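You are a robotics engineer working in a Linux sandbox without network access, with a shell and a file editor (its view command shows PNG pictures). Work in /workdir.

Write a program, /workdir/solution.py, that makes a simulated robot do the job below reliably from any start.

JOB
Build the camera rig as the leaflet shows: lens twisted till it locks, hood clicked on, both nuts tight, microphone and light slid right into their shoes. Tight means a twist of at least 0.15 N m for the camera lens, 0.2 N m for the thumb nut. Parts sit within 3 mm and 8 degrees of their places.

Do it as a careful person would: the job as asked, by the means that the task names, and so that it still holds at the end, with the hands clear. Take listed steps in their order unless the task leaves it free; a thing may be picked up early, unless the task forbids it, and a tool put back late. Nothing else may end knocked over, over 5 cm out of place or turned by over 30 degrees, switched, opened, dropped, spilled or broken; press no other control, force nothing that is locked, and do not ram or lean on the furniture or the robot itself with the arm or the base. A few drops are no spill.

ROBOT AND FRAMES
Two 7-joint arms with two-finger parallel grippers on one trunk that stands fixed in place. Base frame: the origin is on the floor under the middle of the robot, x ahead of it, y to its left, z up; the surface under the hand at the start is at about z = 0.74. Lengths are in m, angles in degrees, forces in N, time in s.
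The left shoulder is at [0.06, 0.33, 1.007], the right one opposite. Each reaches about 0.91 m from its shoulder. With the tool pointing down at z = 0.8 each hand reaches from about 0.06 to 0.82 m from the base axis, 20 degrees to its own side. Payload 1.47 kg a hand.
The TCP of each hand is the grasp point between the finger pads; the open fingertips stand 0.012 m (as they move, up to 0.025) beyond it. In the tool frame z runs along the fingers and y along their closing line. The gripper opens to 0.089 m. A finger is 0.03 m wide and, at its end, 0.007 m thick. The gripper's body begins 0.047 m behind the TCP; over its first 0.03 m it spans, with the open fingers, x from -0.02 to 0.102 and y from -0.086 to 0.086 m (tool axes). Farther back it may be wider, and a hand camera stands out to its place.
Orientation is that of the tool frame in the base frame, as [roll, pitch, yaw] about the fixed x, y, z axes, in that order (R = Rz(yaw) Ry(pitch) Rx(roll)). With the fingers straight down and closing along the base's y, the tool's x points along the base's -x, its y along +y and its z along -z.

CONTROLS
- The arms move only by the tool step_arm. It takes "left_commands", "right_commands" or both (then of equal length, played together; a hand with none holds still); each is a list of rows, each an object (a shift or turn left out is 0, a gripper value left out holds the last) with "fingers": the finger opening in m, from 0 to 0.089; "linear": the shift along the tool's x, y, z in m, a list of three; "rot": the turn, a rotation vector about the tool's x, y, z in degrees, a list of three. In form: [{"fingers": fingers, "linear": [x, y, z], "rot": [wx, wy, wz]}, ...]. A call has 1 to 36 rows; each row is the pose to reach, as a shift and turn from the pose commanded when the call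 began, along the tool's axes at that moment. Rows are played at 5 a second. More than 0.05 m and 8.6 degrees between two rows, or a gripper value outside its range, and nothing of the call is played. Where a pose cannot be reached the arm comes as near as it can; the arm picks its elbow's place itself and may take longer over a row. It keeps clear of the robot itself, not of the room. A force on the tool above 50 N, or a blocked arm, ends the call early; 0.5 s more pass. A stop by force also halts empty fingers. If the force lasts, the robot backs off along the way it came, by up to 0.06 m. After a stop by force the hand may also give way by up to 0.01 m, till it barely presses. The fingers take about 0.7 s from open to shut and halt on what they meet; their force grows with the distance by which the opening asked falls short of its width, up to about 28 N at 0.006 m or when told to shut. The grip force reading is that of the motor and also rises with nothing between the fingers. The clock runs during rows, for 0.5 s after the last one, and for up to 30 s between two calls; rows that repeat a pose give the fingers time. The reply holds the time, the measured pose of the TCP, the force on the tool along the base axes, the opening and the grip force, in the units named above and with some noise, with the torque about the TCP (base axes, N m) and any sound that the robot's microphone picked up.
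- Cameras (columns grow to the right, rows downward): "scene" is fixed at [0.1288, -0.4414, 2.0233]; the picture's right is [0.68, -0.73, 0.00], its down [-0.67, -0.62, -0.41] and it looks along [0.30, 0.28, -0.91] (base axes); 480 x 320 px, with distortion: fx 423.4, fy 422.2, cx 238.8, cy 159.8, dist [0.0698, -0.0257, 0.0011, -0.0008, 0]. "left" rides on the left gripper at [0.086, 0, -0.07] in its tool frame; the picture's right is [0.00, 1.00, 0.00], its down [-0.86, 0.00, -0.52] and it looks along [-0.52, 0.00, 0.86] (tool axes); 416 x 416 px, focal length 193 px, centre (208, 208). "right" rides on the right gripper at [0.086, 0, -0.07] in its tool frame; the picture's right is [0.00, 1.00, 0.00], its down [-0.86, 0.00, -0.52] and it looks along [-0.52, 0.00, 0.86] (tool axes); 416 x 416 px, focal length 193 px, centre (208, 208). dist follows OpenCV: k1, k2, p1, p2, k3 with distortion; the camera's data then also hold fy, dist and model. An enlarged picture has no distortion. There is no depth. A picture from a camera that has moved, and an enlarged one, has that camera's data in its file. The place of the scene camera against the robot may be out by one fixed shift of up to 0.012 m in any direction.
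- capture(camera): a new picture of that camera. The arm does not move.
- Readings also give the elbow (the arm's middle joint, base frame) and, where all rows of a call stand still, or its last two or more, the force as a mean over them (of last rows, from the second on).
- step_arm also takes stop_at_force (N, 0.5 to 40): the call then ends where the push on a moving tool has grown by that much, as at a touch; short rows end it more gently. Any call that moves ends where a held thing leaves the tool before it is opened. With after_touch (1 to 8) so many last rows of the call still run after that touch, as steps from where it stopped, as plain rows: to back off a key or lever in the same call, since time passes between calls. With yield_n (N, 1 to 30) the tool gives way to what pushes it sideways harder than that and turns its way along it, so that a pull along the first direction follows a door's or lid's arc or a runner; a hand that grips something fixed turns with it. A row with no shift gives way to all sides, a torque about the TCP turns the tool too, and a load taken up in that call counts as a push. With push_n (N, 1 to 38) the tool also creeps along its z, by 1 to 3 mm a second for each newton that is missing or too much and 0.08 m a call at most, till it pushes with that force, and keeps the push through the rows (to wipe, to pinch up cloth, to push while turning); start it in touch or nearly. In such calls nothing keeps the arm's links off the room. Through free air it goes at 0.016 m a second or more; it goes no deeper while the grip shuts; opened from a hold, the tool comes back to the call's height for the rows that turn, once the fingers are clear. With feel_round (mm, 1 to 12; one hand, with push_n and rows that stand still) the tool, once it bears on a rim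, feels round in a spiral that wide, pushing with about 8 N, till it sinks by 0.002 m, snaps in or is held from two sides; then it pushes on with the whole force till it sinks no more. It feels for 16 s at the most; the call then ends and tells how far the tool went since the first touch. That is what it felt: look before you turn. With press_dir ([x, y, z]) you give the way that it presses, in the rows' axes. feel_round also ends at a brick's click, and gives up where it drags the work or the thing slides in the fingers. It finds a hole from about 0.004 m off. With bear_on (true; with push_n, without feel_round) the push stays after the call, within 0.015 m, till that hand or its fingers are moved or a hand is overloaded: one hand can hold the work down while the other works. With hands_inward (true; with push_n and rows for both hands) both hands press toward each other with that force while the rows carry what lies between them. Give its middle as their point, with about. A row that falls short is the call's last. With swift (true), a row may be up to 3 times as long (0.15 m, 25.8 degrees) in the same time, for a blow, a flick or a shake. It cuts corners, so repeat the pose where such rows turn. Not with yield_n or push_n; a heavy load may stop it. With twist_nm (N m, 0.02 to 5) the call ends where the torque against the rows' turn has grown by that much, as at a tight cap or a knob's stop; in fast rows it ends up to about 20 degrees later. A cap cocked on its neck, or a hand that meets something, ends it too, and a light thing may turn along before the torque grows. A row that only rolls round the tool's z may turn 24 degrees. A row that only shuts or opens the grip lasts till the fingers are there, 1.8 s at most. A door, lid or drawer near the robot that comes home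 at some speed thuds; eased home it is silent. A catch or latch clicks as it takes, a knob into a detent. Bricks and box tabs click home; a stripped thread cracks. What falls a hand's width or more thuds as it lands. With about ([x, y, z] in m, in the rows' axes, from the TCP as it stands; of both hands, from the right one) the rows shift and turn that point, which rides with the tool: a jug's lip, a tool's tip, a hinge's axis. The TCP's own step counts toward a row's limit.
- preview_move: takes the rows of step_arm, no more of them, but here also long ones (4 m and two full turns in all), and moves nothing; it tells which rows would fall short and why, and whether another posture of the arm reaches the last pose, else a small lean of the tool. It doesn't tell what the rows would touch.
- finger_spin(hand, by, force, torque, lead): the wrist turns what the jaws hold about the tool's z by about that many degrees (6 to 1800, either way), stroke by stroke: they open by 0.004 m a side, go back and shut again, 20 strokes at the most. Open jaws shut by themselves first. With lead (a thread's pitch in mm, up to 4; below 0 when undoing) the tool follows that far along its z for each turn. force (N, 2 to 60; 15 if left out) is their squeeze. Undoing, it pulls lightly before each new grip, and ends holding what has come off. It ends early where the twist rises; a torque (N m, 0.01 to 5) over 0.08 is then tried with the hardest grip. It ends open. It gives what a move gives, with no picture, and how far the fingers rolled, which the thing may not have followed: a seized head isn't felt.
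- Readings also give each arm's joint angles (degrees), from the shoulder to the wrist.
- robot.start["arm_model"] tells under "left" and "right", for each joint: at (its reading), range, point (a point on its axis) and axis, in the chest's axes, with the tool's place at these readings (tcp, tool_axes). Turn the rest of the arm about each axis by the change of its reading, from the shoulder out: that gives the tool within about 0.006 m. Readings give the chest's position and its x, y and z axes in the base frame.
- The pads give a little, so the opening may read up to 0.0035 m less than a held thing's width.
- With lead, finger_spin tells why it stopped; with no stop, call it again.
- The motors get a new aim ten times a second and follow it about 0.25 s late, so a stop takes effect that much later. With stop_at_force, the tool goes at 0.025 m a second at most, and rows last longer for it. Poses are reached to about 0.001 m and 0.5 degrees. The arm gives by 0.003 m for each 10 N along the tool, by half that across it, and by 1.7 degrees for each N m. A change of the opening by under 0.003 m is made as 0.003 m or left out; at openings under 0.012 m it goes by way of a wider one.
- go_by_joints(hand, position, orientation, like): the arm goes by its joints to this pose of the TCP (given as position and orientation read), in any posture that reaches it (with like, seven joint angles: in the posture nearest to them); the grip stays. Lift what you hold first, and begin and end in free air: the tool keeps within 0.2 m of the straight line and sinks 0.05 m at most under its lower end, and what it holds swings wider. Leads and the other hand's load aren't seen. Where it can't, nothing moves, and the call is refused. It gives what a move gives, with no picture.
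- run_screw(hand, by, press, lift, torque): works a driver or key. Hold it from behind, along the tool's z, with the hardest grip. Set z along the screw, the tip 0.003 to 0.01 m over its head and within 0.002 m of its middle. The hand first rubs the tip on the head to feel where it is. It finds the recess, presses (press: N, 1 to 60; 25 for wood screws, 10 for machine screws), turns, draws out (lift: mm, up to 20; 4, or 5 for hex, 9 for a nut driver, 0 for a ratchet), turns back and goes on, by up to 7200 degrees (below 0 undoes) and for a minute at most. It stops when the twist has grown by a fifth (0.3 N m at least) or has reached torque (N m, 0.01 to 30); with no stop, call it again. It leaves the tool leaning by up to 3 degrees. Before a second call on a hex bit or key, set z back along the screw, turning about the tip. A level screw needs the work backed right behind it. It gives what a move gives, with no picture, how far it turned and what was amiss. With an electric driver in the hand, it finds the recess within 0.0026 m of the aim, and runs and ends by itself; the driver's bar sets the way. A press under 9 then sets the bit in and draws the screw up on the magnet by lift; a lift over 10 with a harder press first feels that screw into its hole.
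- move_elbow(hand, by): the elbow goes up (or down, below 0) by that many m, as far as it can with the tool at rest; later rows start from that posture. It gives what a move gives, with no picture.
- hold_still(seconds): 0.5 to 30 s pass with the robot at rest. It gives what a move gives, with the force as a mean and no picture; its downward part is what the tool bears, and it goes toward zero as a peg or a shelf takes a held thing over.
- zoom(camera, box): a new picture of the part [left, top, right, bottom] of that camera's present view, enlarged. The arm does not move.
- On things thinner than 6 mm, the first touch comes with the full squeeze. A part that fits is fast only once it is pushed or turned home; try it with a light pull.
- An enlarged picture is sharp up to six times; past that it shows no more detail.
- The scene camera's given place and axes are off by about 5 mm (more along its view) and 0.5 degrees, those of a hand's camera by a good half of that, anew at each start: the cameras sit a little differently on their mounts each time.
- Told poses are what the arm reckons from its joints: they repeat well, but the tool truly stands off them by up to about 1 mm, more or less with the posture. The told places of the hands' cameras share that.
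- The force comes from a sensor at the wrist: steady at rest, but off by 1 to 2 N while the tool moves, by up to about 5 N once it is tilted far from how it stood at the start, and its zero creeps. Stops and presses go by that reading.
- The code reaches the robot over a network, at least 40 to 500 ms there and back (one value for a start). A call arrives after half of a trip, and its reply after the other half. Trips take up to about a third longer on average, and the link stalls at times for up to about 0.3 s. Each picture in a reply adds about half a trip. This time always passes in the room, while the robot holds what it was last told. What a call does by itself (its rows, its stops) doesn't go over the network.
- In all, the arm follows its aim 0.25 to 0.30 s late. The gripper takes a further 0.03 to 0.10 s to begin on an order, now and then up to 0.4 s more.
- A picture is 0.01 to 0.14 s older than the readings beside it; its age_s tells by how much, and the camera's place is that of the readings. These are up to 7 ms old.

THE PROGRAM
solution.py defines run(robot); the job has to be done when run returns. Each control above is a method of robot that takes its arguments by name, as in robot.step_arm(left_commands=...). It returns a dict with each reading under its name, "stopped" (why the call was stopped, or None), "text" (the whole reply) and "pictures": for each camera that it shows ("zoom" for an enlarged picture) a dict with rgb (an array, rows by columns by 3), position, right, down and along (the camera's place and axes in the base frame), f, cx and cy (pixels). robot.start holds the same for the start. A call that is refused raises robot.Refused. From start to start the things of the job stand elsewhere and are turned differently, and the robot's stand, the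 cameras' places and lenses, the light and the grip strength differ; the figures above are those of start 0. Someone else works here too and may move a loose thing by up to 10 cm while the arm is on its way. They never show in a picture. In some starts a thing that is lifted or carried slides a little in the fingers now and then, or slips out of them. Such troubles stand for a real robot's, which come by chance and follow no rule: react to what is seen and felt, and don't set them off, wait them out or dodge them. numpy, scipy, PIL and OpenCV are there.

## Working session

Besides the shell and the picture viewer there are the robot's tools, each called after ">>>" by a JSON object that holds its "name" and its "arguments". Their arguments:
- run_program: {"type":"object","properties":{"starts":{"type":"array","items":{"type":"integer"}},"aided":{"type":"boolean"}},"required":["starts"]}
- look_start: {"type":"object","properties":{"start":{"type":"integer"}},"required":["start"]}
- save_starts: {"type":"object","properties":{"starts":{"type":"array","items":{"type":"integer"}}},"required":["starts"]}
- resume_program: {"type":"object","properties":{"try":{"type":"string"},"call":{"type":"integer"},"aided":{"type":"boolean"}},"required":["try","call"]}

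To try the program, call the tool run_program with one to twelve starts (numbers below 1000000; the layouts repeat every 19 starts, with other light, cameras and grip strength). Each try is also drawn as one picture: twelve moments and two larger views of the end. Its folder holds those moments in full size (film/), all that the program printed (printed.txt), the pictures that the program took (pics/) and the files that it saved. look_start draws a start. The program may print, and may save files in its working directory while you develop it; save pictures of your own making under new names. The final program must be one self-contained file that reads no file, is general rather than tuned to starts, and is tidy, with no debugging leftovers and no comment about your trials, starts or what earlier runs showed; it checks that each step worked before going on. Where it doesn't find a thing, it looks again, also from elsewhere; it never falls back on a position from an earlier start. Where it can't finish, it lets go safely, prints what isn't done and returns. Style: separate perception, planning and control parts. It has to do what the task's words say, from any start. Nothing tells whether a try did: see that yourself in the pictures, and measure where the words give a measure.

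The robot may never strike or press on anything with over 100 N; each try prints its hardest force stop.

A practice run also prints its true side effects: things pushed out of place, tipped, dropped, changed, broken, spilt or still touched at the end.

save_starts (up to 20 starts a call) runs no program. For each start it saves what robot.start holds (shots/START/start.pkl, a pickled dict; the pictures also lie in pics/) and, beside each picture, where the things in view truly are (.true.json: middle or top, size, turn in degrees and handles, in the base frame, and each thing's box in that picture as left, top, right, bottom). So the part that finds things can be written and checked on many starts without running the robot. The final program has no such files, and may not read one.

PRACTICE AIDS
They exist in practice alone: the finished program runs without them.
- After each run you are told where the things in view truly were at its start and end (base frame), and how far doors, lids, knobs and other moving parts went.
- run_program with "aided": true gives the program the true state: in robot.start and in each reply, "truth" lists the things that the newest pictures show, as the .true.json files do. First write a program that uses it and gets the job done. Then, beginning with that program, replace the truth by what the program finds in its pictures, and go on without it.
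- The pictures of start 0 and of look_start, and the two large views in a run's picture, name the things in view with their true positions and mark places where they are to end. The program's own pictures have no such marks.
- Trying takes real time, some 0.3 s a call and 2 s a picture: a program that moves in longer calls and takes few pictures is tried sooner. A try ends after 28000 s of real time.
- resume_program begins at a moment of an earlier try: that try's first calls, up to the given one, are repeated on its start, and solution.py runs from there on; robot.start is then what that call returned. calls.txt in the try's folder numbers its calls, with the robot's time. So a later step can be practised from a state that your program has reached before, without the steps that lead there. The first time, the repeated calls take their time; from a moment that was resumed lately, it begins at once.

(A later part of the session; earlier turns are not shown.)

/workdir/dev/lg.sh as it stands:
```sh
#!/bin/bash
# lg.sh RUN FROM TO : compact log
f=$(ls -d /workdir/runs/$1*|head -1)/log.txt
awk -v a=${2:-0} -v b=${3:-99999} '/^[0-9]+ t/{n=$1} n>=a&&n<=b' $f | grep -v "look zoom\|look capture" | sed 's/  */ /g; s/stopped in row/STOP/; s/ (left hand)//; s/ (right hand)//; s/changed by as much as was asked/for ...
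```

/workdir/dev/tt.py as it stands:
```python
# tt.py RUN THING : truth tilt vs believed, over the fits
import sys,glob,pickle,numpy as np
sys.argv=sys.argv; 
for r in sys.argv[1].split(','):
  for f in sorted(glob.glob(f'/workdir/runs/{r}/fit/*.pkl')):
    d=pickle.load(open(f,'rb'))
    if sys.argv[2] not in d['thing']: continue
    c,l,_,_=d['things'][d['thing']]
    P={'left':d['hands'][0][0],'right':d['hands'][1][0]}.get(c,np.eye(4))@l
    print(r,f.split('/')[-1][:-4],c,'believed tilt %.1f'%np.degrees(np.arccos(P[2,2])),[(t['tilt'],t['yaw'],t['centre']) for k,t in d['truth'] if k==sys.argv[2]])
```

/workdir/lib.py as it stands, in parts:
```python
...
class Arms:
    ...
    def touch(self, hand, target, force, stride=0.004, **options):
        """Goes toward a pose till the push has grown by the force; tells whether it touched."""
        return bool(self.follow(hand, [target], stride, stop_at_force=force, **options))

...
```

```bash
cd /workdir; grep -n "left the tool\|heard: thud" runs/039*/log.txt runs/038*/log.txt | sed 's/  */ /g; s/runs.//; s/.log.txt//' | cut -c1-190; grep -h "truly\| find " runs/039_start{2,4,11,12,13}/log.txt | awk 'NR>0' | grep -A1 truly | cut -c1-200 | sed 's/  */ /g' | grep -v "^--" | head -50
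```

```text
039_start11:80:59 t97 lined_up>carry>glide r [ 752. -353.6 844.3] F[-0.4 0.5 0.1] g0.0 stopped in row 9 (right hand): the held thing left the tool 
039_start11:622:454 t1042 bring>pick>glide r [626.2 12.5 800.3] F[ 0.1 -0.3 -0.4] g0.0 stopped in row 5 (right hand): the held thing left the tool 
039_start12:80:59 t97 lined_up>carry>glide r [ 460.5 -259.3 864.3] F[-0.1 -0.1 0. ] g0.0 stopped in row 5 (right hand): the held thing left the tool 
039_start2:102:75 t133 bring>pick>glide l [ 477.4 -160.1 819.5] F[-0.1 0.4 0.1] g0.0 stopped in row 5 (left hand): the held thing left the tool 
039_start2:528:380 t733 lined_up>carry>glide l [554.8 152.5 849.3] F[-0.2 0.1 0.3] g0.0 stopped in row 5 (left hand): the held thing left the tool 
039_start4:620:453 t1244 lined_up>carry>glide r [ 617. -333.2 930.4] F[-0.6 -1. 0.7] g0.0 stopped in row 6 (right hand): the held thing left the tool 
039_start6:482:350 t785 set_down>carry>glide l [466.9 -90.7 817.1] F[-0.63 0.9 0.07] g0.0 stopped in row 9 (left hand): the held thing left the tool 
038_start5:137:101 t208 lined_up>carry>glide r [ 698.4 -124.8 925.2] F[-0.1 -0.9 -0.4] g0.0 stopped in row 23 (right hand): the held thing left the tool ['heard: thud']
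038_start7:75:56 t108 bring>pick>glide r [ 522. -116.7 818.7] F[ 0.3 -0.2 -0.3] g0.0 stopped in row 5 (right hand): the held thing left the tool 
 truly battery [([0.477, -0.163, 0.765], 2.0, 0), ([0.477, -0.163, 0.765], 2.0, 0)]
 find battery 0.91 (array([ 476.9 , -163.03, 739.46]), 2, np.float64(1.0))
 truly left nut [([0.545, 0.172, 0.747], -100.0, 0), ([0.6, 0.153, 0.747], -100.0, 0)]
 find left nut 0.89 (array([545.07, 172.36, 739.55]), 0, np.float64(1.0))
 truly left nut [([0.744, 0.02, 0.752], -156.0, 90), ([0.6, 0.153, 0.747], -100.0, 0)]
 find left nut 0.73 (array([746.46, 13.48, 753.07]), -156, np.float64(-0.1))
 truly filter [([0.617, -0.333, 0.774], -88.0, 5), ([0.617, -0.333, 0.774], -88.0, 5)]
 find filter 0.60 (array([ 614.98, -333.73, 743.94]), 92, np.float64(1.0))
 truly battery [([0.745, -0.384, 0.751], 10.0, 90), ([0.745, -0.384, 0.751], 10.0, 90)]
 find battery 0.73 (array([ 748.86, -407.79, 750.51]), -170, np.float64(0.0))
 truly right nut [([0.667, -0.112, 0.843], -137.0, 0), ([0.628, 0.011, 0.747], 78.0, 0)]
 find right nut 0.87 (array([626.45, 10.59, 740.02]), 0, np.float64(1.0))
 truly battery [([0.493, -0.298, 0.751], -173.0, 90), ([0.493, -0.298, 0.751], -173.0, 90)]
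 find battery 0.68 (array([ 496.52, -323.5 , 750.83]), -173, np.float64(0.0))
 truly right nut [([0.585, 0.085, 0.747], -5.0, 0), ([0.597, 0.134, 0.747], 96.0, 0)]
 find right nut 0.91 (array([585.76, 84.9 , 740.06]), 0, np.float64(1.0))
 truly light [([0.476, -0.061, 0.752], -90.0, 90), ([0.476, -0.061, 0.752], -90.0, 90)]
 find light 0.22 (array([ 625.13, -114.4 , 752.19]), -93, np.float64(-0.0))
 truly light [([0.476, -0.061, 0.752], -90.0, 90), ([0.476, -0.061, 0.752], -90.0, 90)]
 find light 0.30 (array([881.62, -97.84, 739.42]), -110, np.float64(1.0))
 truly light [([0.476, -0.061, 0.752], -90.0, 90), ([0.476, -0.061, 0.752], -90.0, 90)]
 find light 0.19 (array([366.78, -43.75, 739.42]), -90, np.float64(1.0))
 truly light [([0.476, -0.061, 0.752], -90.0, 90), ([0.476, -0.061, 0.752], -90.0, 90)]
 find light 0.30 (array([883.57, -90.09, 739.83]), -109, np.float64(1.0))
```

```bash
cd /workdir && n=$(grep "STATE 9 " runs/039_start2/log.txt | awk '{print $4}'); W=220 dev/lg.sh 039_start2 $n 463 | grep -v "scan>\|park>\|preview" | tail -75
```

```text
 plan left nut [('left', 'tilt 0', 'tcp', array([ 0. , 0. , 28.27]), 'gap 45'), ('left', 'tilt 0', 'tcp', array([ 0. , 0. , 28.27]), 'gap 36')] False
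370 t720 enter>travel>swing go_by_joints l [544.2 177.8 999.4] F[-0.2 -0.2 -0.1] g88.1 
371 t723 pick>enter>glide l [544. 177.1 852.7] F[-0.3 0.2 0.2] g44.8 
 locate left nut moved 1.1 mm 0.0 deg [0.94] err[-0.4 0.6 -0.6]
373 t725 bring>pick>glide l [542.9 177.8 808.1] F[-0.2 0.2 0.4] g44.8 
 locate left nut moved 0.3 mm 0.0 deg [0.92] err[-0.2 0.5 -0.7]
375 t728 pick>close_in>touch {'saf': 6} l [542.8 177.5 767.5] F[-0.3 0.1 0.2] g44.8 
376 t730 pick>grip>set_fingers l [542.7 177.5 767.6] F[-0.28 0.11 0.23] g24.8 
377 t731 bring>pick>glide l [543. 177.5 797.6] F[0. 0.2 0. ] g24.8 
 locate_held left nut moved 0.9 mm 0.3 deg [0.98] err[-0.1 0.8 -0.8]
 low way [798, 818, 881, 944, 904] turn 31
380 t733 lined_up>carry>glide l [554.8 152.5 849.3] F[-0.2 0.1 0.3] g0.0 STOP 5: the held thing left the tool 
## left nut: it slipped
381 t734 recover>withdraw>set_fingers l [554.8 152.5 849.4] F[-0.32 -0.13 0.28] g9.9 
382 t736 withdraw>back_off>glide l [553.9 152.6 909.3] F[-0.3 0. 0.2] g9.9 
383 t738 recover>rise l [ 554.4 152.1 1000.4] F[-0.3 -0.2 0.1] g9.9 
 truly left nut [([0.545, 0.172, 0.747], -100.0, 0), ([0.6, 0.153, 0.747], -100.0, 0)]
 find left nut 0.89 (array([545.07, 172.36, 739.55]), 0, np.float64(1.0))
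 plan left nut [('left', 'tilt 0', 'tcp', array([ 0. , 0. , 28.27]), 'gap 45'), ('left', 'tilt 0', 'tcp', array([ 0. , 0. , 28.27]), 'gap 36')] False
395 t752 cpu2.7 enter>travel>swing go_by_joints l [545.5 172.1 999.7] F[-0.2 0.2 0.5] g87.6 
396 t755 pick>enter>glide l [545.5 172. 852.9] F[ 0.1 -0.2 0.2] g45.2 
 locate left nut moved 0.3 mm 0.0 deg [0.97] err[-0.2 0.3 -0.4]
398 t757 bring>pick>glide l [545. 172.4 808.1] F[-0.2 0. 0.2] g45.2 
 locate left nut moved 0.3 mm 0.0 deg [0.92] err[-0.2 0.2 -0.7]
400 t760 pick>close_in>touch {'saf': 6} l [545.1 172.3 768. ] F[-0.2 -0.2 0.4] g45.2 
401 t761 pick>grip>set_fingers l [545.1 172.4 767.9] F[-0.35 -0.13 0.35] g25.2 
402 t763 bring>pick>glide l [544.9 171.8 797.6] F[-0.2 0. 0.1] g25.2 
 locate_held left nut moved 0.9 mm 0.5 deg [0.97] err[ 0.1 0.1 -1.3]
 low way [798, 798, 891, 984, 904] turn 1
405 t768 lined_up>carry>glide l [590.4 80.6 904.3] F[-0.2 -0.1 -0.1] g25.2 
406 t770 enter>travel>swing go_by_joints r [521.7 -38.6 999.8] F[0. 0. 0.4] g59.6 
407 t772 post_watch>enter>glide r [521.9 -38.8 999.9] F[-0.1 0. 0.2] g87.6 
 locate_rig base moved 0.6 mm 0.1 deg [0.78] err[-0.8 0.5 -0.3]
 locate_held left nut moved 0.4 mm 0.0 deg [0.97] err[-0.8 0.3 -0.9]
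410 t777 cpu3.6 screw_on>lined_up>glide l [590.2 80.7 904.1] F[0. 0. 0.3] g25.2 
411 t779 screw_on>lined_up>touch {'saf': 4} l [590.1 80.9 878.7] F[-0.3 0. 0.3] g25.2 
 locate_rig base moved 0.3 mm 0.1 deg [0.81] err[-1. 0.4 -0.1]
 locate_held left nut moved 0.2 mm 0.3 deg [0.92] err[-0.8 0.8 -1.1]
414 t785 cpu4.1 screw_on>lined_up>settle l [590. 81. 878.6] F[0. 0.1 0.2] g25.2 
415 t786 screw_on>slide_home>touch {'saf': 4} l [589.9 80.6 871.3] F[ 3.6 -2.8 -4. ] g25.2 STOP 3: force 
416 t814 screw_on>spin finger_spin {'by': 900, 'torque': 0.35, 'lead': 1.15} l [584.2 85.5 876.6] F[-1.23 0.55 0.48] g14.0 the grip shut on nothing ['fingers rolled: 270.0', 'strokes: 2']
417 t815 screw_on>settle l [587.6 85. 876.7] F[-7.3 7.1 3.8] g14.0 
418 t816 screw_on>settle l [590. 82.4 876.5] F[-7.6 9. 3.5] g14.0 
419 t817 screw_on>settle l [589.9 82. 876.5] F[-7.4 9.6 3.7] g14.0 
420 t838 screw_on>spin finger_spin {'by': 900, 'torque': 0.35, 'lead': 1.15} l [598.8 84.5 875. ] F[-0.31 0.01 0.45] g0.0 the grip shut on nothing ['fingers rolled: 270.0', 'strokes: 2']
421 t839 screw_on>settle l [589.8 80.3 875.3] F[-0.3 -0.2 0.2] g0.0 
422 t840 screw_on>settle l [589.8 80.1 875.3] F[-0.2 -0.3 0.2] g0.0 
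423 t842 screw_on>spin finger_spin {'by': 900, 'torque': 0.35, 'lead': 1.15} l [589.8 80.1 875.3] F[-0.24 -0.16 0.18] g0.0 the jaws are shut, and hold nothing ['fingers rolled: 0.0', 'strokes: 0']
424 t843 screw_on>settle l [589.8 80.1 875.3] F[-0.2 -0.1 0.1] g0.0 
425 t846 screw_on>spin finger_spin {'by': 900, 'torque': 0.35, 'lead': 1.15} l [589.8 80.1 875.3] F[-0.24 -0.15 0.18] g0.0 the jaws are shut, and hold nothing ['fingers rolled: 0.0', 'strokes: 0']
426 t846 screw_on>settle l [590.6 79.5 875.3] F[-0.3 -0.4 0. ] g0.0 
427 t848 screw_on>settle l [589.7 80.1 875.2] F[-0.4 -0.3 0.2] g0.0 
428 t850 screw_on>spin finger_spin {'by': 900, 'torque': 0.35, 'lead': 1.15} l [589.7 80.1 875.2] F[-0.37 -0.3 0.3 ] g0.0 the jaws are shut, and hold nothing ['fingers rolled: 0.0', 'strokes: 0']
429 t851 screw_on>settle l [589.7 80.1 875.2] F[-0.4 -0.3 0.3] g0.0 
430 t853 screw_on>spin finger_spin {'by': 900, 'torque': 0.35, 'lead': 1.15} l [589.7 80.1 875.2] F[-0.37 -0.29 0.32] g0.0 the jaws are shut, and hold nothing ['fingers rolled: 0.0', 'strokes: 0']
431 t854 screw_on>settle l [590.1 78.6 875.1] F[-0.4 -0.4 0.4] g0.0 
432 t855 screw_on>settle l [589.7 80.1 875.3] F[-0.5 -0.1 0.2] g0.0 
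433 t856 lined_up>withdraw>set_fingers l [589.7 80.1 875.3] F[-0.52 -0.15 0.16] g9.9 
434 t858 withdraw>back_off>glide l [589.8 80.7 935. ] F[-0.3 -0.3 0.4] g9.9 
## left nut: the left nut did not come tight
435 t860 recover>rise l [589.8 80.6 999.9] F[-0.3 0. 0.4] g9.9 
 plan left nut [('right', 'tilt 0', 'tcp', array([ 0. , 0. , 28.27]), 'gap 45'), ('right', 'tilt 0', 'tcp', array([ 0. , 0. , 28.27]), 'gap 36')] False
437 t868 enter>travel>swing go_by_joints r [ 557.9 56.2 1000.5] F[0.2 0. 0.2] g87.6 
438 t870 pick>enter>glide r [588.9 80.7 947.1] F[0.2 0.1 0.1] g44.8 
 STALE left grip [-6.95 1.77 -1.43] tilt 0
 STALE left nut [-10.1 -73.1 94.57] tilt 0
 locate left nut moved 0.0 mm 0.0 deg [0.18] err[-10.1 -73.1 94.6]
## left nut: the left nut is not where it was
440 t872 recover>rise r [ 557.6 55.8 1000.3] F[0. 0. 0.1] g44.8 
 truly left nut [([0.744, 0.02, 0.752], -156.0, 90), ([0.6, 0.153, 0.747], -100.0, 0)]
 find left nut 0.73 (array([746.46, 13.48, 753.07]), -156, np.float64(-0.1))
 plan left nut None None
## left nut: there is no place to set the left nut down
## GAVE UP the left nut could not be dealt with
## real 1456 cpu 152
```

```bash
cd /workdir && grep -h "screw_on>slide_home\|screw_on>spin" runs/039_start{3,4,8,9,10,11,12}/log.txt | sed 's/  */ /g; s/changed by as much as was asked/force/; s/stop_at_force/saf/; s/finger_spin.*1.15}//; s/screw_on>//; s/stopped in row/STOP/; s/fingers rolled//' | cut -c1-150 | head -64
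```

```text
359 t666 slide_home>touch {'saf': 4} r [619.8 4.1 871.8] F[ 3.8 -0.1 -3.7] g24.8 STOP 3 (right hand): force 
360 t725 spin  r [619.8 4. 873.4] F[ 0.69 -0.49 0.06] g38.5 [': 900.0', 'strokes: 6']
362 t785 spin  r [619.9 4.5 870.3] F[ 0.66 -0.32 -0.05] g38.5 [': 900.0', 'strokes: 6']
364 t829 spin  r [620.9 5. 869.3] F[ 0.96 -0.43 0.31] g38.5 the twist at the wrist rose to the torque asked for [': 413.0', 'strokes: 5']
393 t881 slide_home>touch {'saf': 4} r [ 621.6 -211.6 871.8] F[ 0.9 -0.7 0.6] g26.3 STOP 4 (right hand): force 
394 t933 spin  r [ 621.9 -211.5 869.3] F[ 0.92 -0.86 -0.21] g40.0 [': 900.0', 'strokes: 6']
398 t996 spin  r [ 621.6 -211.5 865.8] F[ 0.63 -0.7 -0.01] g38.1 [': 900.0', 'strokes: 6']
401 t1040 spin  r [ 621. -211.6 864.4] F[ 1.02 -0.43 0.2 ] g38.5 the twist at the wrist rose to the torque asked for [': 374.0', 'strokes: 5']
328 t692 slide_home>touch {'saf': 4} r [603. -21.2 871.5] F[ 0. -0.5 0.4] g26.4 STOP 4 (right hand): force 
329 t744 spin  r [602.5 -20.8 868.5] F[ 0.17 -0.81 -0.22] g40.4 [': 900.0', 'strokes: 6']
331 t806 spin  r [602. -20.7 865. ] F[ 0.14 -0.82 -0.22] g38.4 [': 900.0', 'strokes: 7']
333 t844 spin  r [601.9 -20.3 864.8] F[-0.21 -1.3 -0.14] g38.4 the twist at the wrist rose to the torque asked for [': 367.0', 'strokes: 5']
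360 t898 slide_home>touch {'saf': 4} r [ 611.3 -237.4 871.1] F[ 2.6 0.5 -4.2] g25.2 STOP 3 (right hand): force 
361 t958 spin  r [ 611.1 -237.6 871.9] F[-0.14 -0.93 -0.21] g38.4 [': 900.0', 'strokes: 7']
365 t1022 spin  r [ 610.8 -237.6 869. ] F[-0.47 -0.95 -0.06] g38.4 [': 900.0', 'strokes: 7']
369 t1070 spin  r [ 611.9 -237.7 868.3] F[-0.36 -0.89 0.23] g38.4 the twist at the wrist rose to the torque asked for [': 493.0', 'strokes: 6']
352 t658 slide_home>touch {'saf': 4} r [613.6 5.9 874.5] F[0.3 0.7 0.9] g26.8 STOP 3 (right hand): force 
353 t667 slide_home>press {'push_n': 8, 'feel_round': 3} r [616.5 4.8 870.6] F[-0.72 -0.05 7.99] g26.8 STOP 5 (right hand): it sank and bears again, o
355 t670 slide_home>touch {'saf': 4} r [616.3 5. 870.6] F[0.1 0.8 0.8] g26.8 STOP 3 (right hand): force 
356 t730 spin  r [617. 4.8 867. ] F[-0.14 0.44 0.3 ] g40.8 [': 900.0', 'strokes: 7']
358 t791 spin  r [616.9 5.3 864. ] F[0.11 0.5 0.47] g40.4 [': 900.0', 'strokes: 7']
360 t828 spin  r [616.8 4.6 862.5] F[-0.24 0.15 0.51] g38.4 the twist at the wrist rose to the torque asked for [': 351.0', 'strokes: 5']
386 t880 slide_home>touch {'saf': 4} r [ 600.8 -210.7 870.9] F[0.5 0.4 0.5] g26.4 STOP 4 (right hand): force 
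387 t941 spin  r [ 601.2 -210.6 867.4] F[0.02 0.45 0.2 ] g40.0 [': 900.0', 'strokes: 7']
391 t1005 spin  r [ 600.5 -210.5 865.6] F[-0.19 0.34 0.16] g37.9 [': 900.0', 'strokes: 7']
393 t1041 spin  r [ 600.2 -210.4 864.5] F[-0.12 0.37 0.07] g38.4 the twist at the wrist rose to the torque asked for [': 343.0', 'strokes: 5']
357 t701 slide_home>touch {'saf': 4} r [ 613.1 -125.4 873.7] F[0.1 0.1 0.1] g26.7 STOP 3 (right hand): force 
358 t710 slide_home>press {'push_n': 8, 'feel_round': 3} r [ 613.5 -125.2 869.4] F[ 0.47 -0.36 6.99] g26.7 STOP 5 (right hand): it sank and bears agai
360 t713 slide_home>touch {'saf': 4} r [ 614.1 -125.3 869.3] F[-0.8 -0.1 0. ] g26.4 STOP 3 (right hand): force 
361 t775 spin  r [ 614.9 -126.1 866.3] F[-0.86 0.17 0.02] g39.9 [': 900.0', 'strokes: 7']
363 t837 spin  r [ 615.2 -126.5 862.3] F[-0.93 -0.07 -0.19] g38.1 [': 900.0', 'strokes: 7']
365 t874 spin  r [ 615.3 -126.2 861.1] F[-0.68 -0.05 -0.18] g38.4 the twist at the wrist rose to the torque asked for [': 418.0', 'strokes: 5']
394 t926 slide_home>touch {'saf': 4} r [ 596.9 -339.7 873.5] F[-1.1 0.1 0.4] g25.2 STOP 3 (right hand): force 
395 t939 slide_home>press {'push_n': 8, 'feel_round': 3} r [ 595.4 -341. 870.5] F[-0.35 0.1 7.26] g24.9 STOP 5 (right hand): it sank and bears again, 
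397 t942 slide_home>touch {'saf': 4} r [ 594.4 -341.2 873. ] F[-1.4 -0.4 0.2] g24.9 STOP 3 (right hand): force 
398 t947 slide_home>press {'push_n': 8, 'feel_round': 3} r [ 594.1 -341.6 869.5] F[-2.34 -0.87 7.23] g24.9 STOP 5 (right hand): it sank and bears agai
400 t950 slide_home>touch {'saf': 4} r [ 593.7 -341.9 869.5] F[-1. 0.1 0. ] g24.9 STOP 3 (right hand): force 
401 t1010 spin  r [ 594.4 -342.5 866.2] F[-0.72 -0.41 -0.4 ] g38.1 [': 900.0', 'strokes: 7']
403 t1072 spin  r [ 593.9 -342.2 864.2] F[-0.49 -0.09 -0.07] g38.1 [': 900.0', 'strokes: 7']
406 t1110 spin  r [ 594.4 -342.8 863. ] F[-0.37 -0.13 -0.16] g38.4 the twist at the wrist rose to the torque asked for [': 402.0', 'strokes: 5']
327 t619 slide_home>touch {'saf': 4} r [604.7 48.6 871. ] F[ 1. -0.1 0.3] g24.8 STOP 4 (right hand): force 
328 t680 spin  r [603.2 49. 868.2] F[ 0.24 -0.41 -0.14] g38.1 [': 900.0', 'strokes: 7']
330 t743 spin  r [604.2 48.9 866. ] F[ 0.08 -0.61 -0.44] g38.1 [': 900.0', 'strokes: 7']
332 t781 spin  r [604. 48.8 865.2] F[ 0.22 -0.45 -0.33] g38.5 the twist at the wrist rose to the torque asked for [': 375.0', 'strokes: 5']
358 t832 slide_home>touch {'saf': 4} r [ 606.5 -167.9 871.2] F[ 0.4 -0.8 0.3] g26.9 STOP 4 (right hand): force 
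359 t893 spin  r [ 606. -167.9 868.3] F[ 0.32 -0.76 -0.14] g40.3 [': 900.0', 'strokes: 7']
362 t956 spin  r [ 604.9 -167.7 865.7] F[ 0.16 -0.88 -0.33] g40.3 [': 900.0', 'strokes: 7']
366 t997 spin  r [ 605.2 -168.4 866.1] F[ 0.09 -0.75 -0.21] g38.5 the twist at the wrist rose to the torque asked for [': 392.0', 'strokes: 5']
434 t856 slide_home>touch {'saf': 4} r [ 666.3 -111.2 873.9] F[-0.5 0. -0.3] g26.2 STOP 4 (right hand): force 
435 t916 spin  r [ 666.9 -110.8 870.7] F[-0.38 -0.52 -0.54] g40.3 [': 900.0', 'strokes: 7']
439 t970 spin  r [ 666.6 -110.2 867.8] F[-0.06 -0.54 -0.52] g38.0 [': 900.0', 'strokes: 6']
441 t1015 spin  r [ 666.6 -110.7 867. ] F[-0.06 -0.39 -0.53] g38.4 the twist at the wrist rose to the torque asked for [': 363.0', 'strokes: 5']
491 t1104 slide_home>touch {'saf': 4} r [ 660.1 -326.4 872.9] F[ 0.1 -0.3 0. ] g25.1 STOP 4 (right hand): force 
492 t1163 spin  r [ 659.7 -326.3 870.5] F[ 0.26 -0.23 -0.2 ] g38.0 [': 900.0', 'strokes: 6']
494 t1225 spin  r [ 659.6 -326.9 867.3] F[ 0.35 0.15 -0.1 ] g38.4 [': 900.0', 'strokes: 7']
498 t1265 spin  r [ 659.9 -327.6 866.1] F[ 0.31 0.25 -0.21] g38.4 the twist at the wrist rose to the torque asked for [': 389.0', 'strokes: 5']
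378 t732 slide_home>touch {'saf': 4} l [553.4 94.2 871.1] F[-0.4 0.5 0.4] g26.7 STOP 4 (left hand): force 
379 t793 spin  l [553. 94.5 868.6] F[-0.46 0.13 -0.7 ] g40.9 [': 900.0', 'strokes: 7']
381 t855 spin  l [553.1 93.8 866.6] F[-0.25 0.38 -0.7 ] g40.3 [': 900.0', 'strokes: 7']
383 t893 spin  l [553.3 94.4 865.8] F[-0.09 0.28 -0.39] g38.3 the twist at the wrist rose to the torque asked for [': 400.0', 'strokes: 5']
411 t942 slide_home>touch {'saf': 4} l [ 582.2 -120.2 874.7] F[-0.4 1. -0.9] g24.8 STOP 4 (left hand): force 
412 t950 slide_home>press {'push_n': 8, 'feel_round': 3} l [ 576.9 -120.3 872.1] F[-0.69 0.97 6.71] g24.8 STOP 5 (left hand): it sank and bears again,
414 t953 slide_home>touch {'saf': 4} l [ 579. -119.6 875.9] F[-0.2 0.1 0.1] g24.8 STOP 3 (left hand): force 
415 t962 slide_home>press {'push_n': 8, 'feel_round': 3} l [ 576.7 -120.1 872. ] F[-0.61 0.57 6.86] g24.8 STOP 5 (left hand): it sank and bears again,
```

```bash
cd /workdir && n=$(grep "STATE 12 " runs/039_start13/log.txt | awk '{print $4}'); W=190 dev/lg.sh 039_start13 $n 570 | grep -v "scan>\|park>\|preview\|settle\|travel" | head -60; python3 dev/tt.py 039_start13 light | cut -c1-130;  python3 dev/tt.py 039_start9 microphone | cut -c1-130
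```

```text
 locate_rig base moved 0.9 mm 0.1 deg [0.81] err[-0. 0.3 1.6]
 misplacement microphone moved 0.1 mm 0.1 deg [np.float64(0.89), np.float64(0.2), np.float64(1.0)] err[-0.1 1.5 0.8]
STATE 12 call 485
 plan light [('right', 'tilt 0', 'tcp', array([ 0. , 0. , 35.39]), 'gap 88'), ('right', 'tilt 0', 'tcp', array([ 0. , 0. , 35.39]), 'gap 79')] False
490 t1248 pick>enter>glide r [ 559.6 -280.7 860.1] F[ 0.6 0. -0.2] g87.9 
 locate light moved 2.4 mm 0.1 deg [0.82, 0.47] err[1.2 1.4 0.2]
492 t1251 bring>pick>glide r [ 561.6 -281.1 815.2] F[ 0.8 0.4 -0.1] g87.9 
 locate light moved 0.2 mm 0.0 deg [0.81, 0.53] err[1. 1.5 0.3]
494 t1254 pick>close_in>touch {'saf': 6} r [ 562.1 -280.2 775.4] F[1. 0.5 0. ] g87.9 
495 t1256 pick>grip>set_fingers r [ 562.1 -280.2 775.5] F[0.81 0.45 0.16] g69.9 
496 t1258 bring>pick>glide r [ 562.1 -280.5 805.5] F[ 0.8 0.2 -0.8] g69.9 
 locate_held light moved 0.3 mm 0.4 deg [0.8] err[2.7 0.9 0.2]
 low way [806, 826, 904, 982, 902] turn 39
499 t1263 lined_up>carry>glide r [ 639. -156.4 901.7] F[ 0.6 0.2 -0.5] g69.9 
501 t1268 post_watch>enter>glide l [608.8 -4.7 994.5] F[ 1.4 0.5 -1.1] g87.6 
 locate_rig base moved 0.7 mm 0.2 deg [0.78] err[0.4 0.4 2. ]
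 locate_held light moved 0.5 mm 0.2 deg [0.79] err[1.3 1.1 0.1]
504 t1275 cpu5.8 slide_in>lined_up>glide r [ 639.1 -156.5 902. ] F[ 0.9 0.5 -0.7] g69.9 
505 t1277 slide_in>lined_up>touch {'saf': 4} r [ 639.9 -157.1 876.9] F[ 0.5 0.7 -0.8] g69.9 
 locate_rig base moved 0.3 mm 0.2 deg [0.77] err[0.2 0.3 2.1]
 locate_held light moved 0.3 mm 0.1 deg [0.81] err[1.1 1.1 1.1]
512 t1288 slide_in>touch {'saf': 2} r [ 640.1 -156.9 874.7] F[1. 0.5 0.3] g69.9 STOP 3: force 
513 t1290 slide_in>nudge r [ 640.1 -156.9 874.7] F[1.05 0.3 0.06] g69.9 
514 t1293 slide_in>touch {'saf': 5} r [ 657.7 -157.4 874.5] F[1. 0.6 0. ] g69.9 STOP 12: force 
515 t1294 slide_in>shove>nudge r [ 657.9 -157.4 874.5] F[-1.86 0. 0.59] g69.9 
516 t1296 slide_in>shove>nudge r [ 658.3 -157.5 874.5] F[-4.74 0.41 1.36] g69.9 
517 t1298 slide_in>relax>nudge r [ 658.2 -157.5 874.5] F[ 0.34 0.5 -2.14] g69.9 
518 t1300 slide_in>touch {'saf': 6} r [ 639.9 -157. 874.5] F[1.5 0.4 1.9] g69.9 
522 t1304 slide_in>touch {'saf': 2} r [ 640.6 -157.7 874.5] F[0.9 0.2 0.1] g69.9 STOP 3: force 
523 t1305 slide_in>nudge r [ 640.6 -157.7 874.5] F[0.67 0.3 0.07] g69.9 
524 t1308 slide_in>touch {'saf': 5} r [ 658.9 -158.1 874.4] F[1.5 0.9 0. ] g69.9 STOP 12: force 
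525 t1310 slide_in>shove>nudge r [ 659.2 -158.2 874.4] F[-2.67 1.38 0.99] g69.9 
526 t1312 slide_in>shove>nudge r [ 659.9 -158.3 874.4] F[-5.71 0.73 1.58] g69.9 
527 t1313 slide_in>relax>nudge r [ 659.6 -158.3 874.4] F[ 3.18 1.09 -2.2 ] g69.9 
528 t1315 slide_in>relax>nudge r [ 659.6 -158.2 874.4] F[ 0.23 0.74 -0.14] g69.9 
529 t1317 slide_in>touch {'saf': 6} r [ 641.3 -158.2 874.7] F[1.2 0.2 2.5] g69.9 
533 t1321 slide_in>touch {'saf': 2} r [ 640.4 -155. 874.6] F[0.9 0.4 0.3] g69.9 STOP 3: force 
534 t1323 slide_in>nudge r [ 640.4 -155.1 874.6] F[0.72 0.59 0.05] g69.9 
535 t1326 slide_in>touch {'saf': 5} r [ 657.8 -157.3 874.6] F[ 1.3 -1.7 -0.1] g69.9 STOP 11: force 
536 t1327 slide_in>shove>nudge r [ 658. -157.3 874.6] F[-1.48 -2.17 1.06] g69.9 
537 t1329 slide_in>shove>nudge r [ 658.6 -157.3 874.7] F[-4.71 -1.96 1.88] g69.9 
538 t1331 slide_in>relax>nudge r [ 657.9 -157.9 874.4] F[ 2.26 1.6 -2.31] g69.9 
539 t1332 slide_in>relax>nudge r [ 658.1 -158. 874.4] F[-1.81 1.44 -1.82] g69.9 
540 t1334 slide_in>relax>nudge r [ 658.1 -158. 874.4] F[-0.18 1.08 -0.49] g69.9 
541 t1336 slide_in>touch {'saf': 6} r [ 640.3 -155.8 874.3] F[1. 0.9 1.6] g69.9 
542 t1337 slide_in>touch {'saf': 6} r [ 640.6 -156.1 874.2] F[0.6 1.5 3.1] g69.9 
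543 t1338 slide_in>let_go>set_fingers r [ 640.5 -156.3 874.2] F[0.73 0.49 0. ] g79.3 
544 t1340 let_go>back_off>glide r [ 639.7 -156.5 932.4] F[ 0.7 0.4 -0.3] g79.3 
545 t1341 lined_up>withdraw>set_fingers r [ 639.7 -156.4 932.4] F[ 0.67 0.43 -0.21] g88.4 
546 t1343 withdraw>back_off>glide r [ 639.4 -155.6 991.9] F[ 0.7 0.3 -0.2] g88.4 
## light: the light did not go into its shoe
 plan light [('right', 'tilt 0', 'tcp', array([ 0. , 0. , 35.39]), 'gap 88'), ('right', 'tilt 0', 'tcp', array([ 0. , 0. , 35.39]), 'gap 79')] False
549 t1353 pick>enter>glide r [ 639.5 -157.5 957.1] F[ 0.6 0.6 -0.3] g88.4 
 locate light moved 2.6 mm 0.0 deg [0.92, 0.23] err[-0.1 1.3 0.3]
551 t1356 bring>pick>glide r [ 637.3 -156. 911.8] F[ 0.6 0.4 -0.3] g88.4 
 locate light moved 0.3 mm 0.3 deg [0.9, 0.42] err[-0.4 1.5 0.4]
553 t1358 pick>close_in>touch {'saf': 6} r [ 637.4 -155.8 872. ] F[0.4 0.4 0.1] g88.4 
554 t1360 pick>grip>set_fingers r [ 637.4 -155.6 872.3] F[ 0.57 0.56 -0.02] g69.9 
555 t1362 bring>pick>glide r [ 637.1 -155.9 901.9] F[ 0.4 0.4 -0.9] g69.9 
 locate_held light moved 3.7 mm 12.8 deg [0.82] err[-5.2 2. -4.2] TILT 13 true 1
039_start13 491_locate None believed tilt 0.0 [(0, -52.0, [0.561, -0.282, 0.77])]
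039_start13 493_locate None believed tilt 0.0 [(0, -52.0, [0.561, -0.282, 0.77])]
039_start13 497_locate_held right believed tilt 0.1 [(0, -52.0, [0.56, -0.282, 0.8])]
039_start13 503_locate_held right believed tilt 0.0 [(0, -91.0, [0.637, -0.158, 0.897])]
039_start13 507_locate_held right believed tilt 0.2 [(0, -91.0, [0.638, -0.158, 0.871])]
039_start13 550_locate None believed tilt 0.3 [(0, -92.0, [0.638, -0.157, 0.866])]
039_start13 552_locate None believed tilt 0.3 [(0, -92.0, [0.638, -0.157, 0.866])]
039_start13 556_locate_held right believed tilt 0.5 [(1, -92.0, [0.637, -0.156, 0.896])]
039_start13 557_locate_held right believed tilt 13.3 [(1, -92.0, [0.637, -0.157, 0.896])]
039_start13 563_locate None believed tilt 0.0 [(90, -90.0, [0.476, -0.061, 0.752])]
039_start13 567_locate None believed tilt 0.1 [(90, -90.0, [0.476, -0.061, 0.752])]
039_start13 582_search None believed tilt 0.1 [(1, -92.0, [0.637, -0.157, 0.896]), (90, -90.0, [0.476, -0.061, 0.752]), (90, -90.0
039_start13 608_search None believed tilt 0.1 [(90, -90.0, [0.476, -0.061, 0.752]), (90, -90.0, [0.476, -0.061, 0.752]), (90, -90.
039_start13 620_search None believed tilt 0.1 [(90, -90.0, [0.476, -0.061, 0.752]), (90, -90.0, [0.476, -0.061, 0.752]), (90, -90.
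039_start13 646_search None believed tilt 0.1 [(90, -90.0, [0.476, -0.061, 0.752]), (90, -90.0, [0.476, -0.061, 0.752]), (90, -90.
039_start9 414_locate None believed tilt 0.0 [(0, -158.0, [0.36, 0.028, 0.758])]
039_start9 416_locate None believed tilt 0.0 [(0, -158.0, [0.36, 0.028, 0.758])]
039_start9 420_locate_held right believed tilt 0.1 [(0, -158.0, [0.36, 0.028, 0.788])]
039_start9 426_locate_held right believed tilt 0.9 [(1, -96.0, [0.592, -0.186, 0.885])]
039_start9 430_locate_held right believed tilt 0.4 [(1, -96.0, [0.591, -0.185, 0.859])]
039_start9 488_locate None believed tilt 0.1 [(0, -95.0, [0.593, -0.183, 0.854])]
039_start9 490_locate None believed tilt 0.1 [(0, -95.0, [0.593, -0.183, 0.854])]
039_start9 494_locate_held right believed tilt 0.2 [(0, -95.0, [0.593, -0.183, 0.884])]
039_start9 500_locate_held right believed tilt 0.4 [(0, -95.0, [0.591, -0.185, 0.884])]
039_start9 504_locate_held right believed tilt 0.3 [(0, -95.0, [0.591, -0.186, 0.859])]
039_start9 557_locate None believed tilt 0.2 [(0, -95.0, [0.593, -0.184, 0.854])]
039_start9 559_locate None believed tilt 0.1 [(0, -95.0, [0.593, -0.184, 0.854])]
039_start9 563_locate_held right believed tilt 0.2 [(0, -95.0, [0.592, -0.184, 0.884])]
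039_start9 569_locate_held right believed tilt 0.1 [(0, -95.0, [0.591, -0.185, 0.883])]
039_start9 573_locate_held right believed tilt 0.2 [(0, -95.0, [0.591, -0.185, 0.859])]
039_start9 587_misplacement bar believed tilt 0.0 [(0, -95.0, [0.617, -0.187, 0.854])]
```

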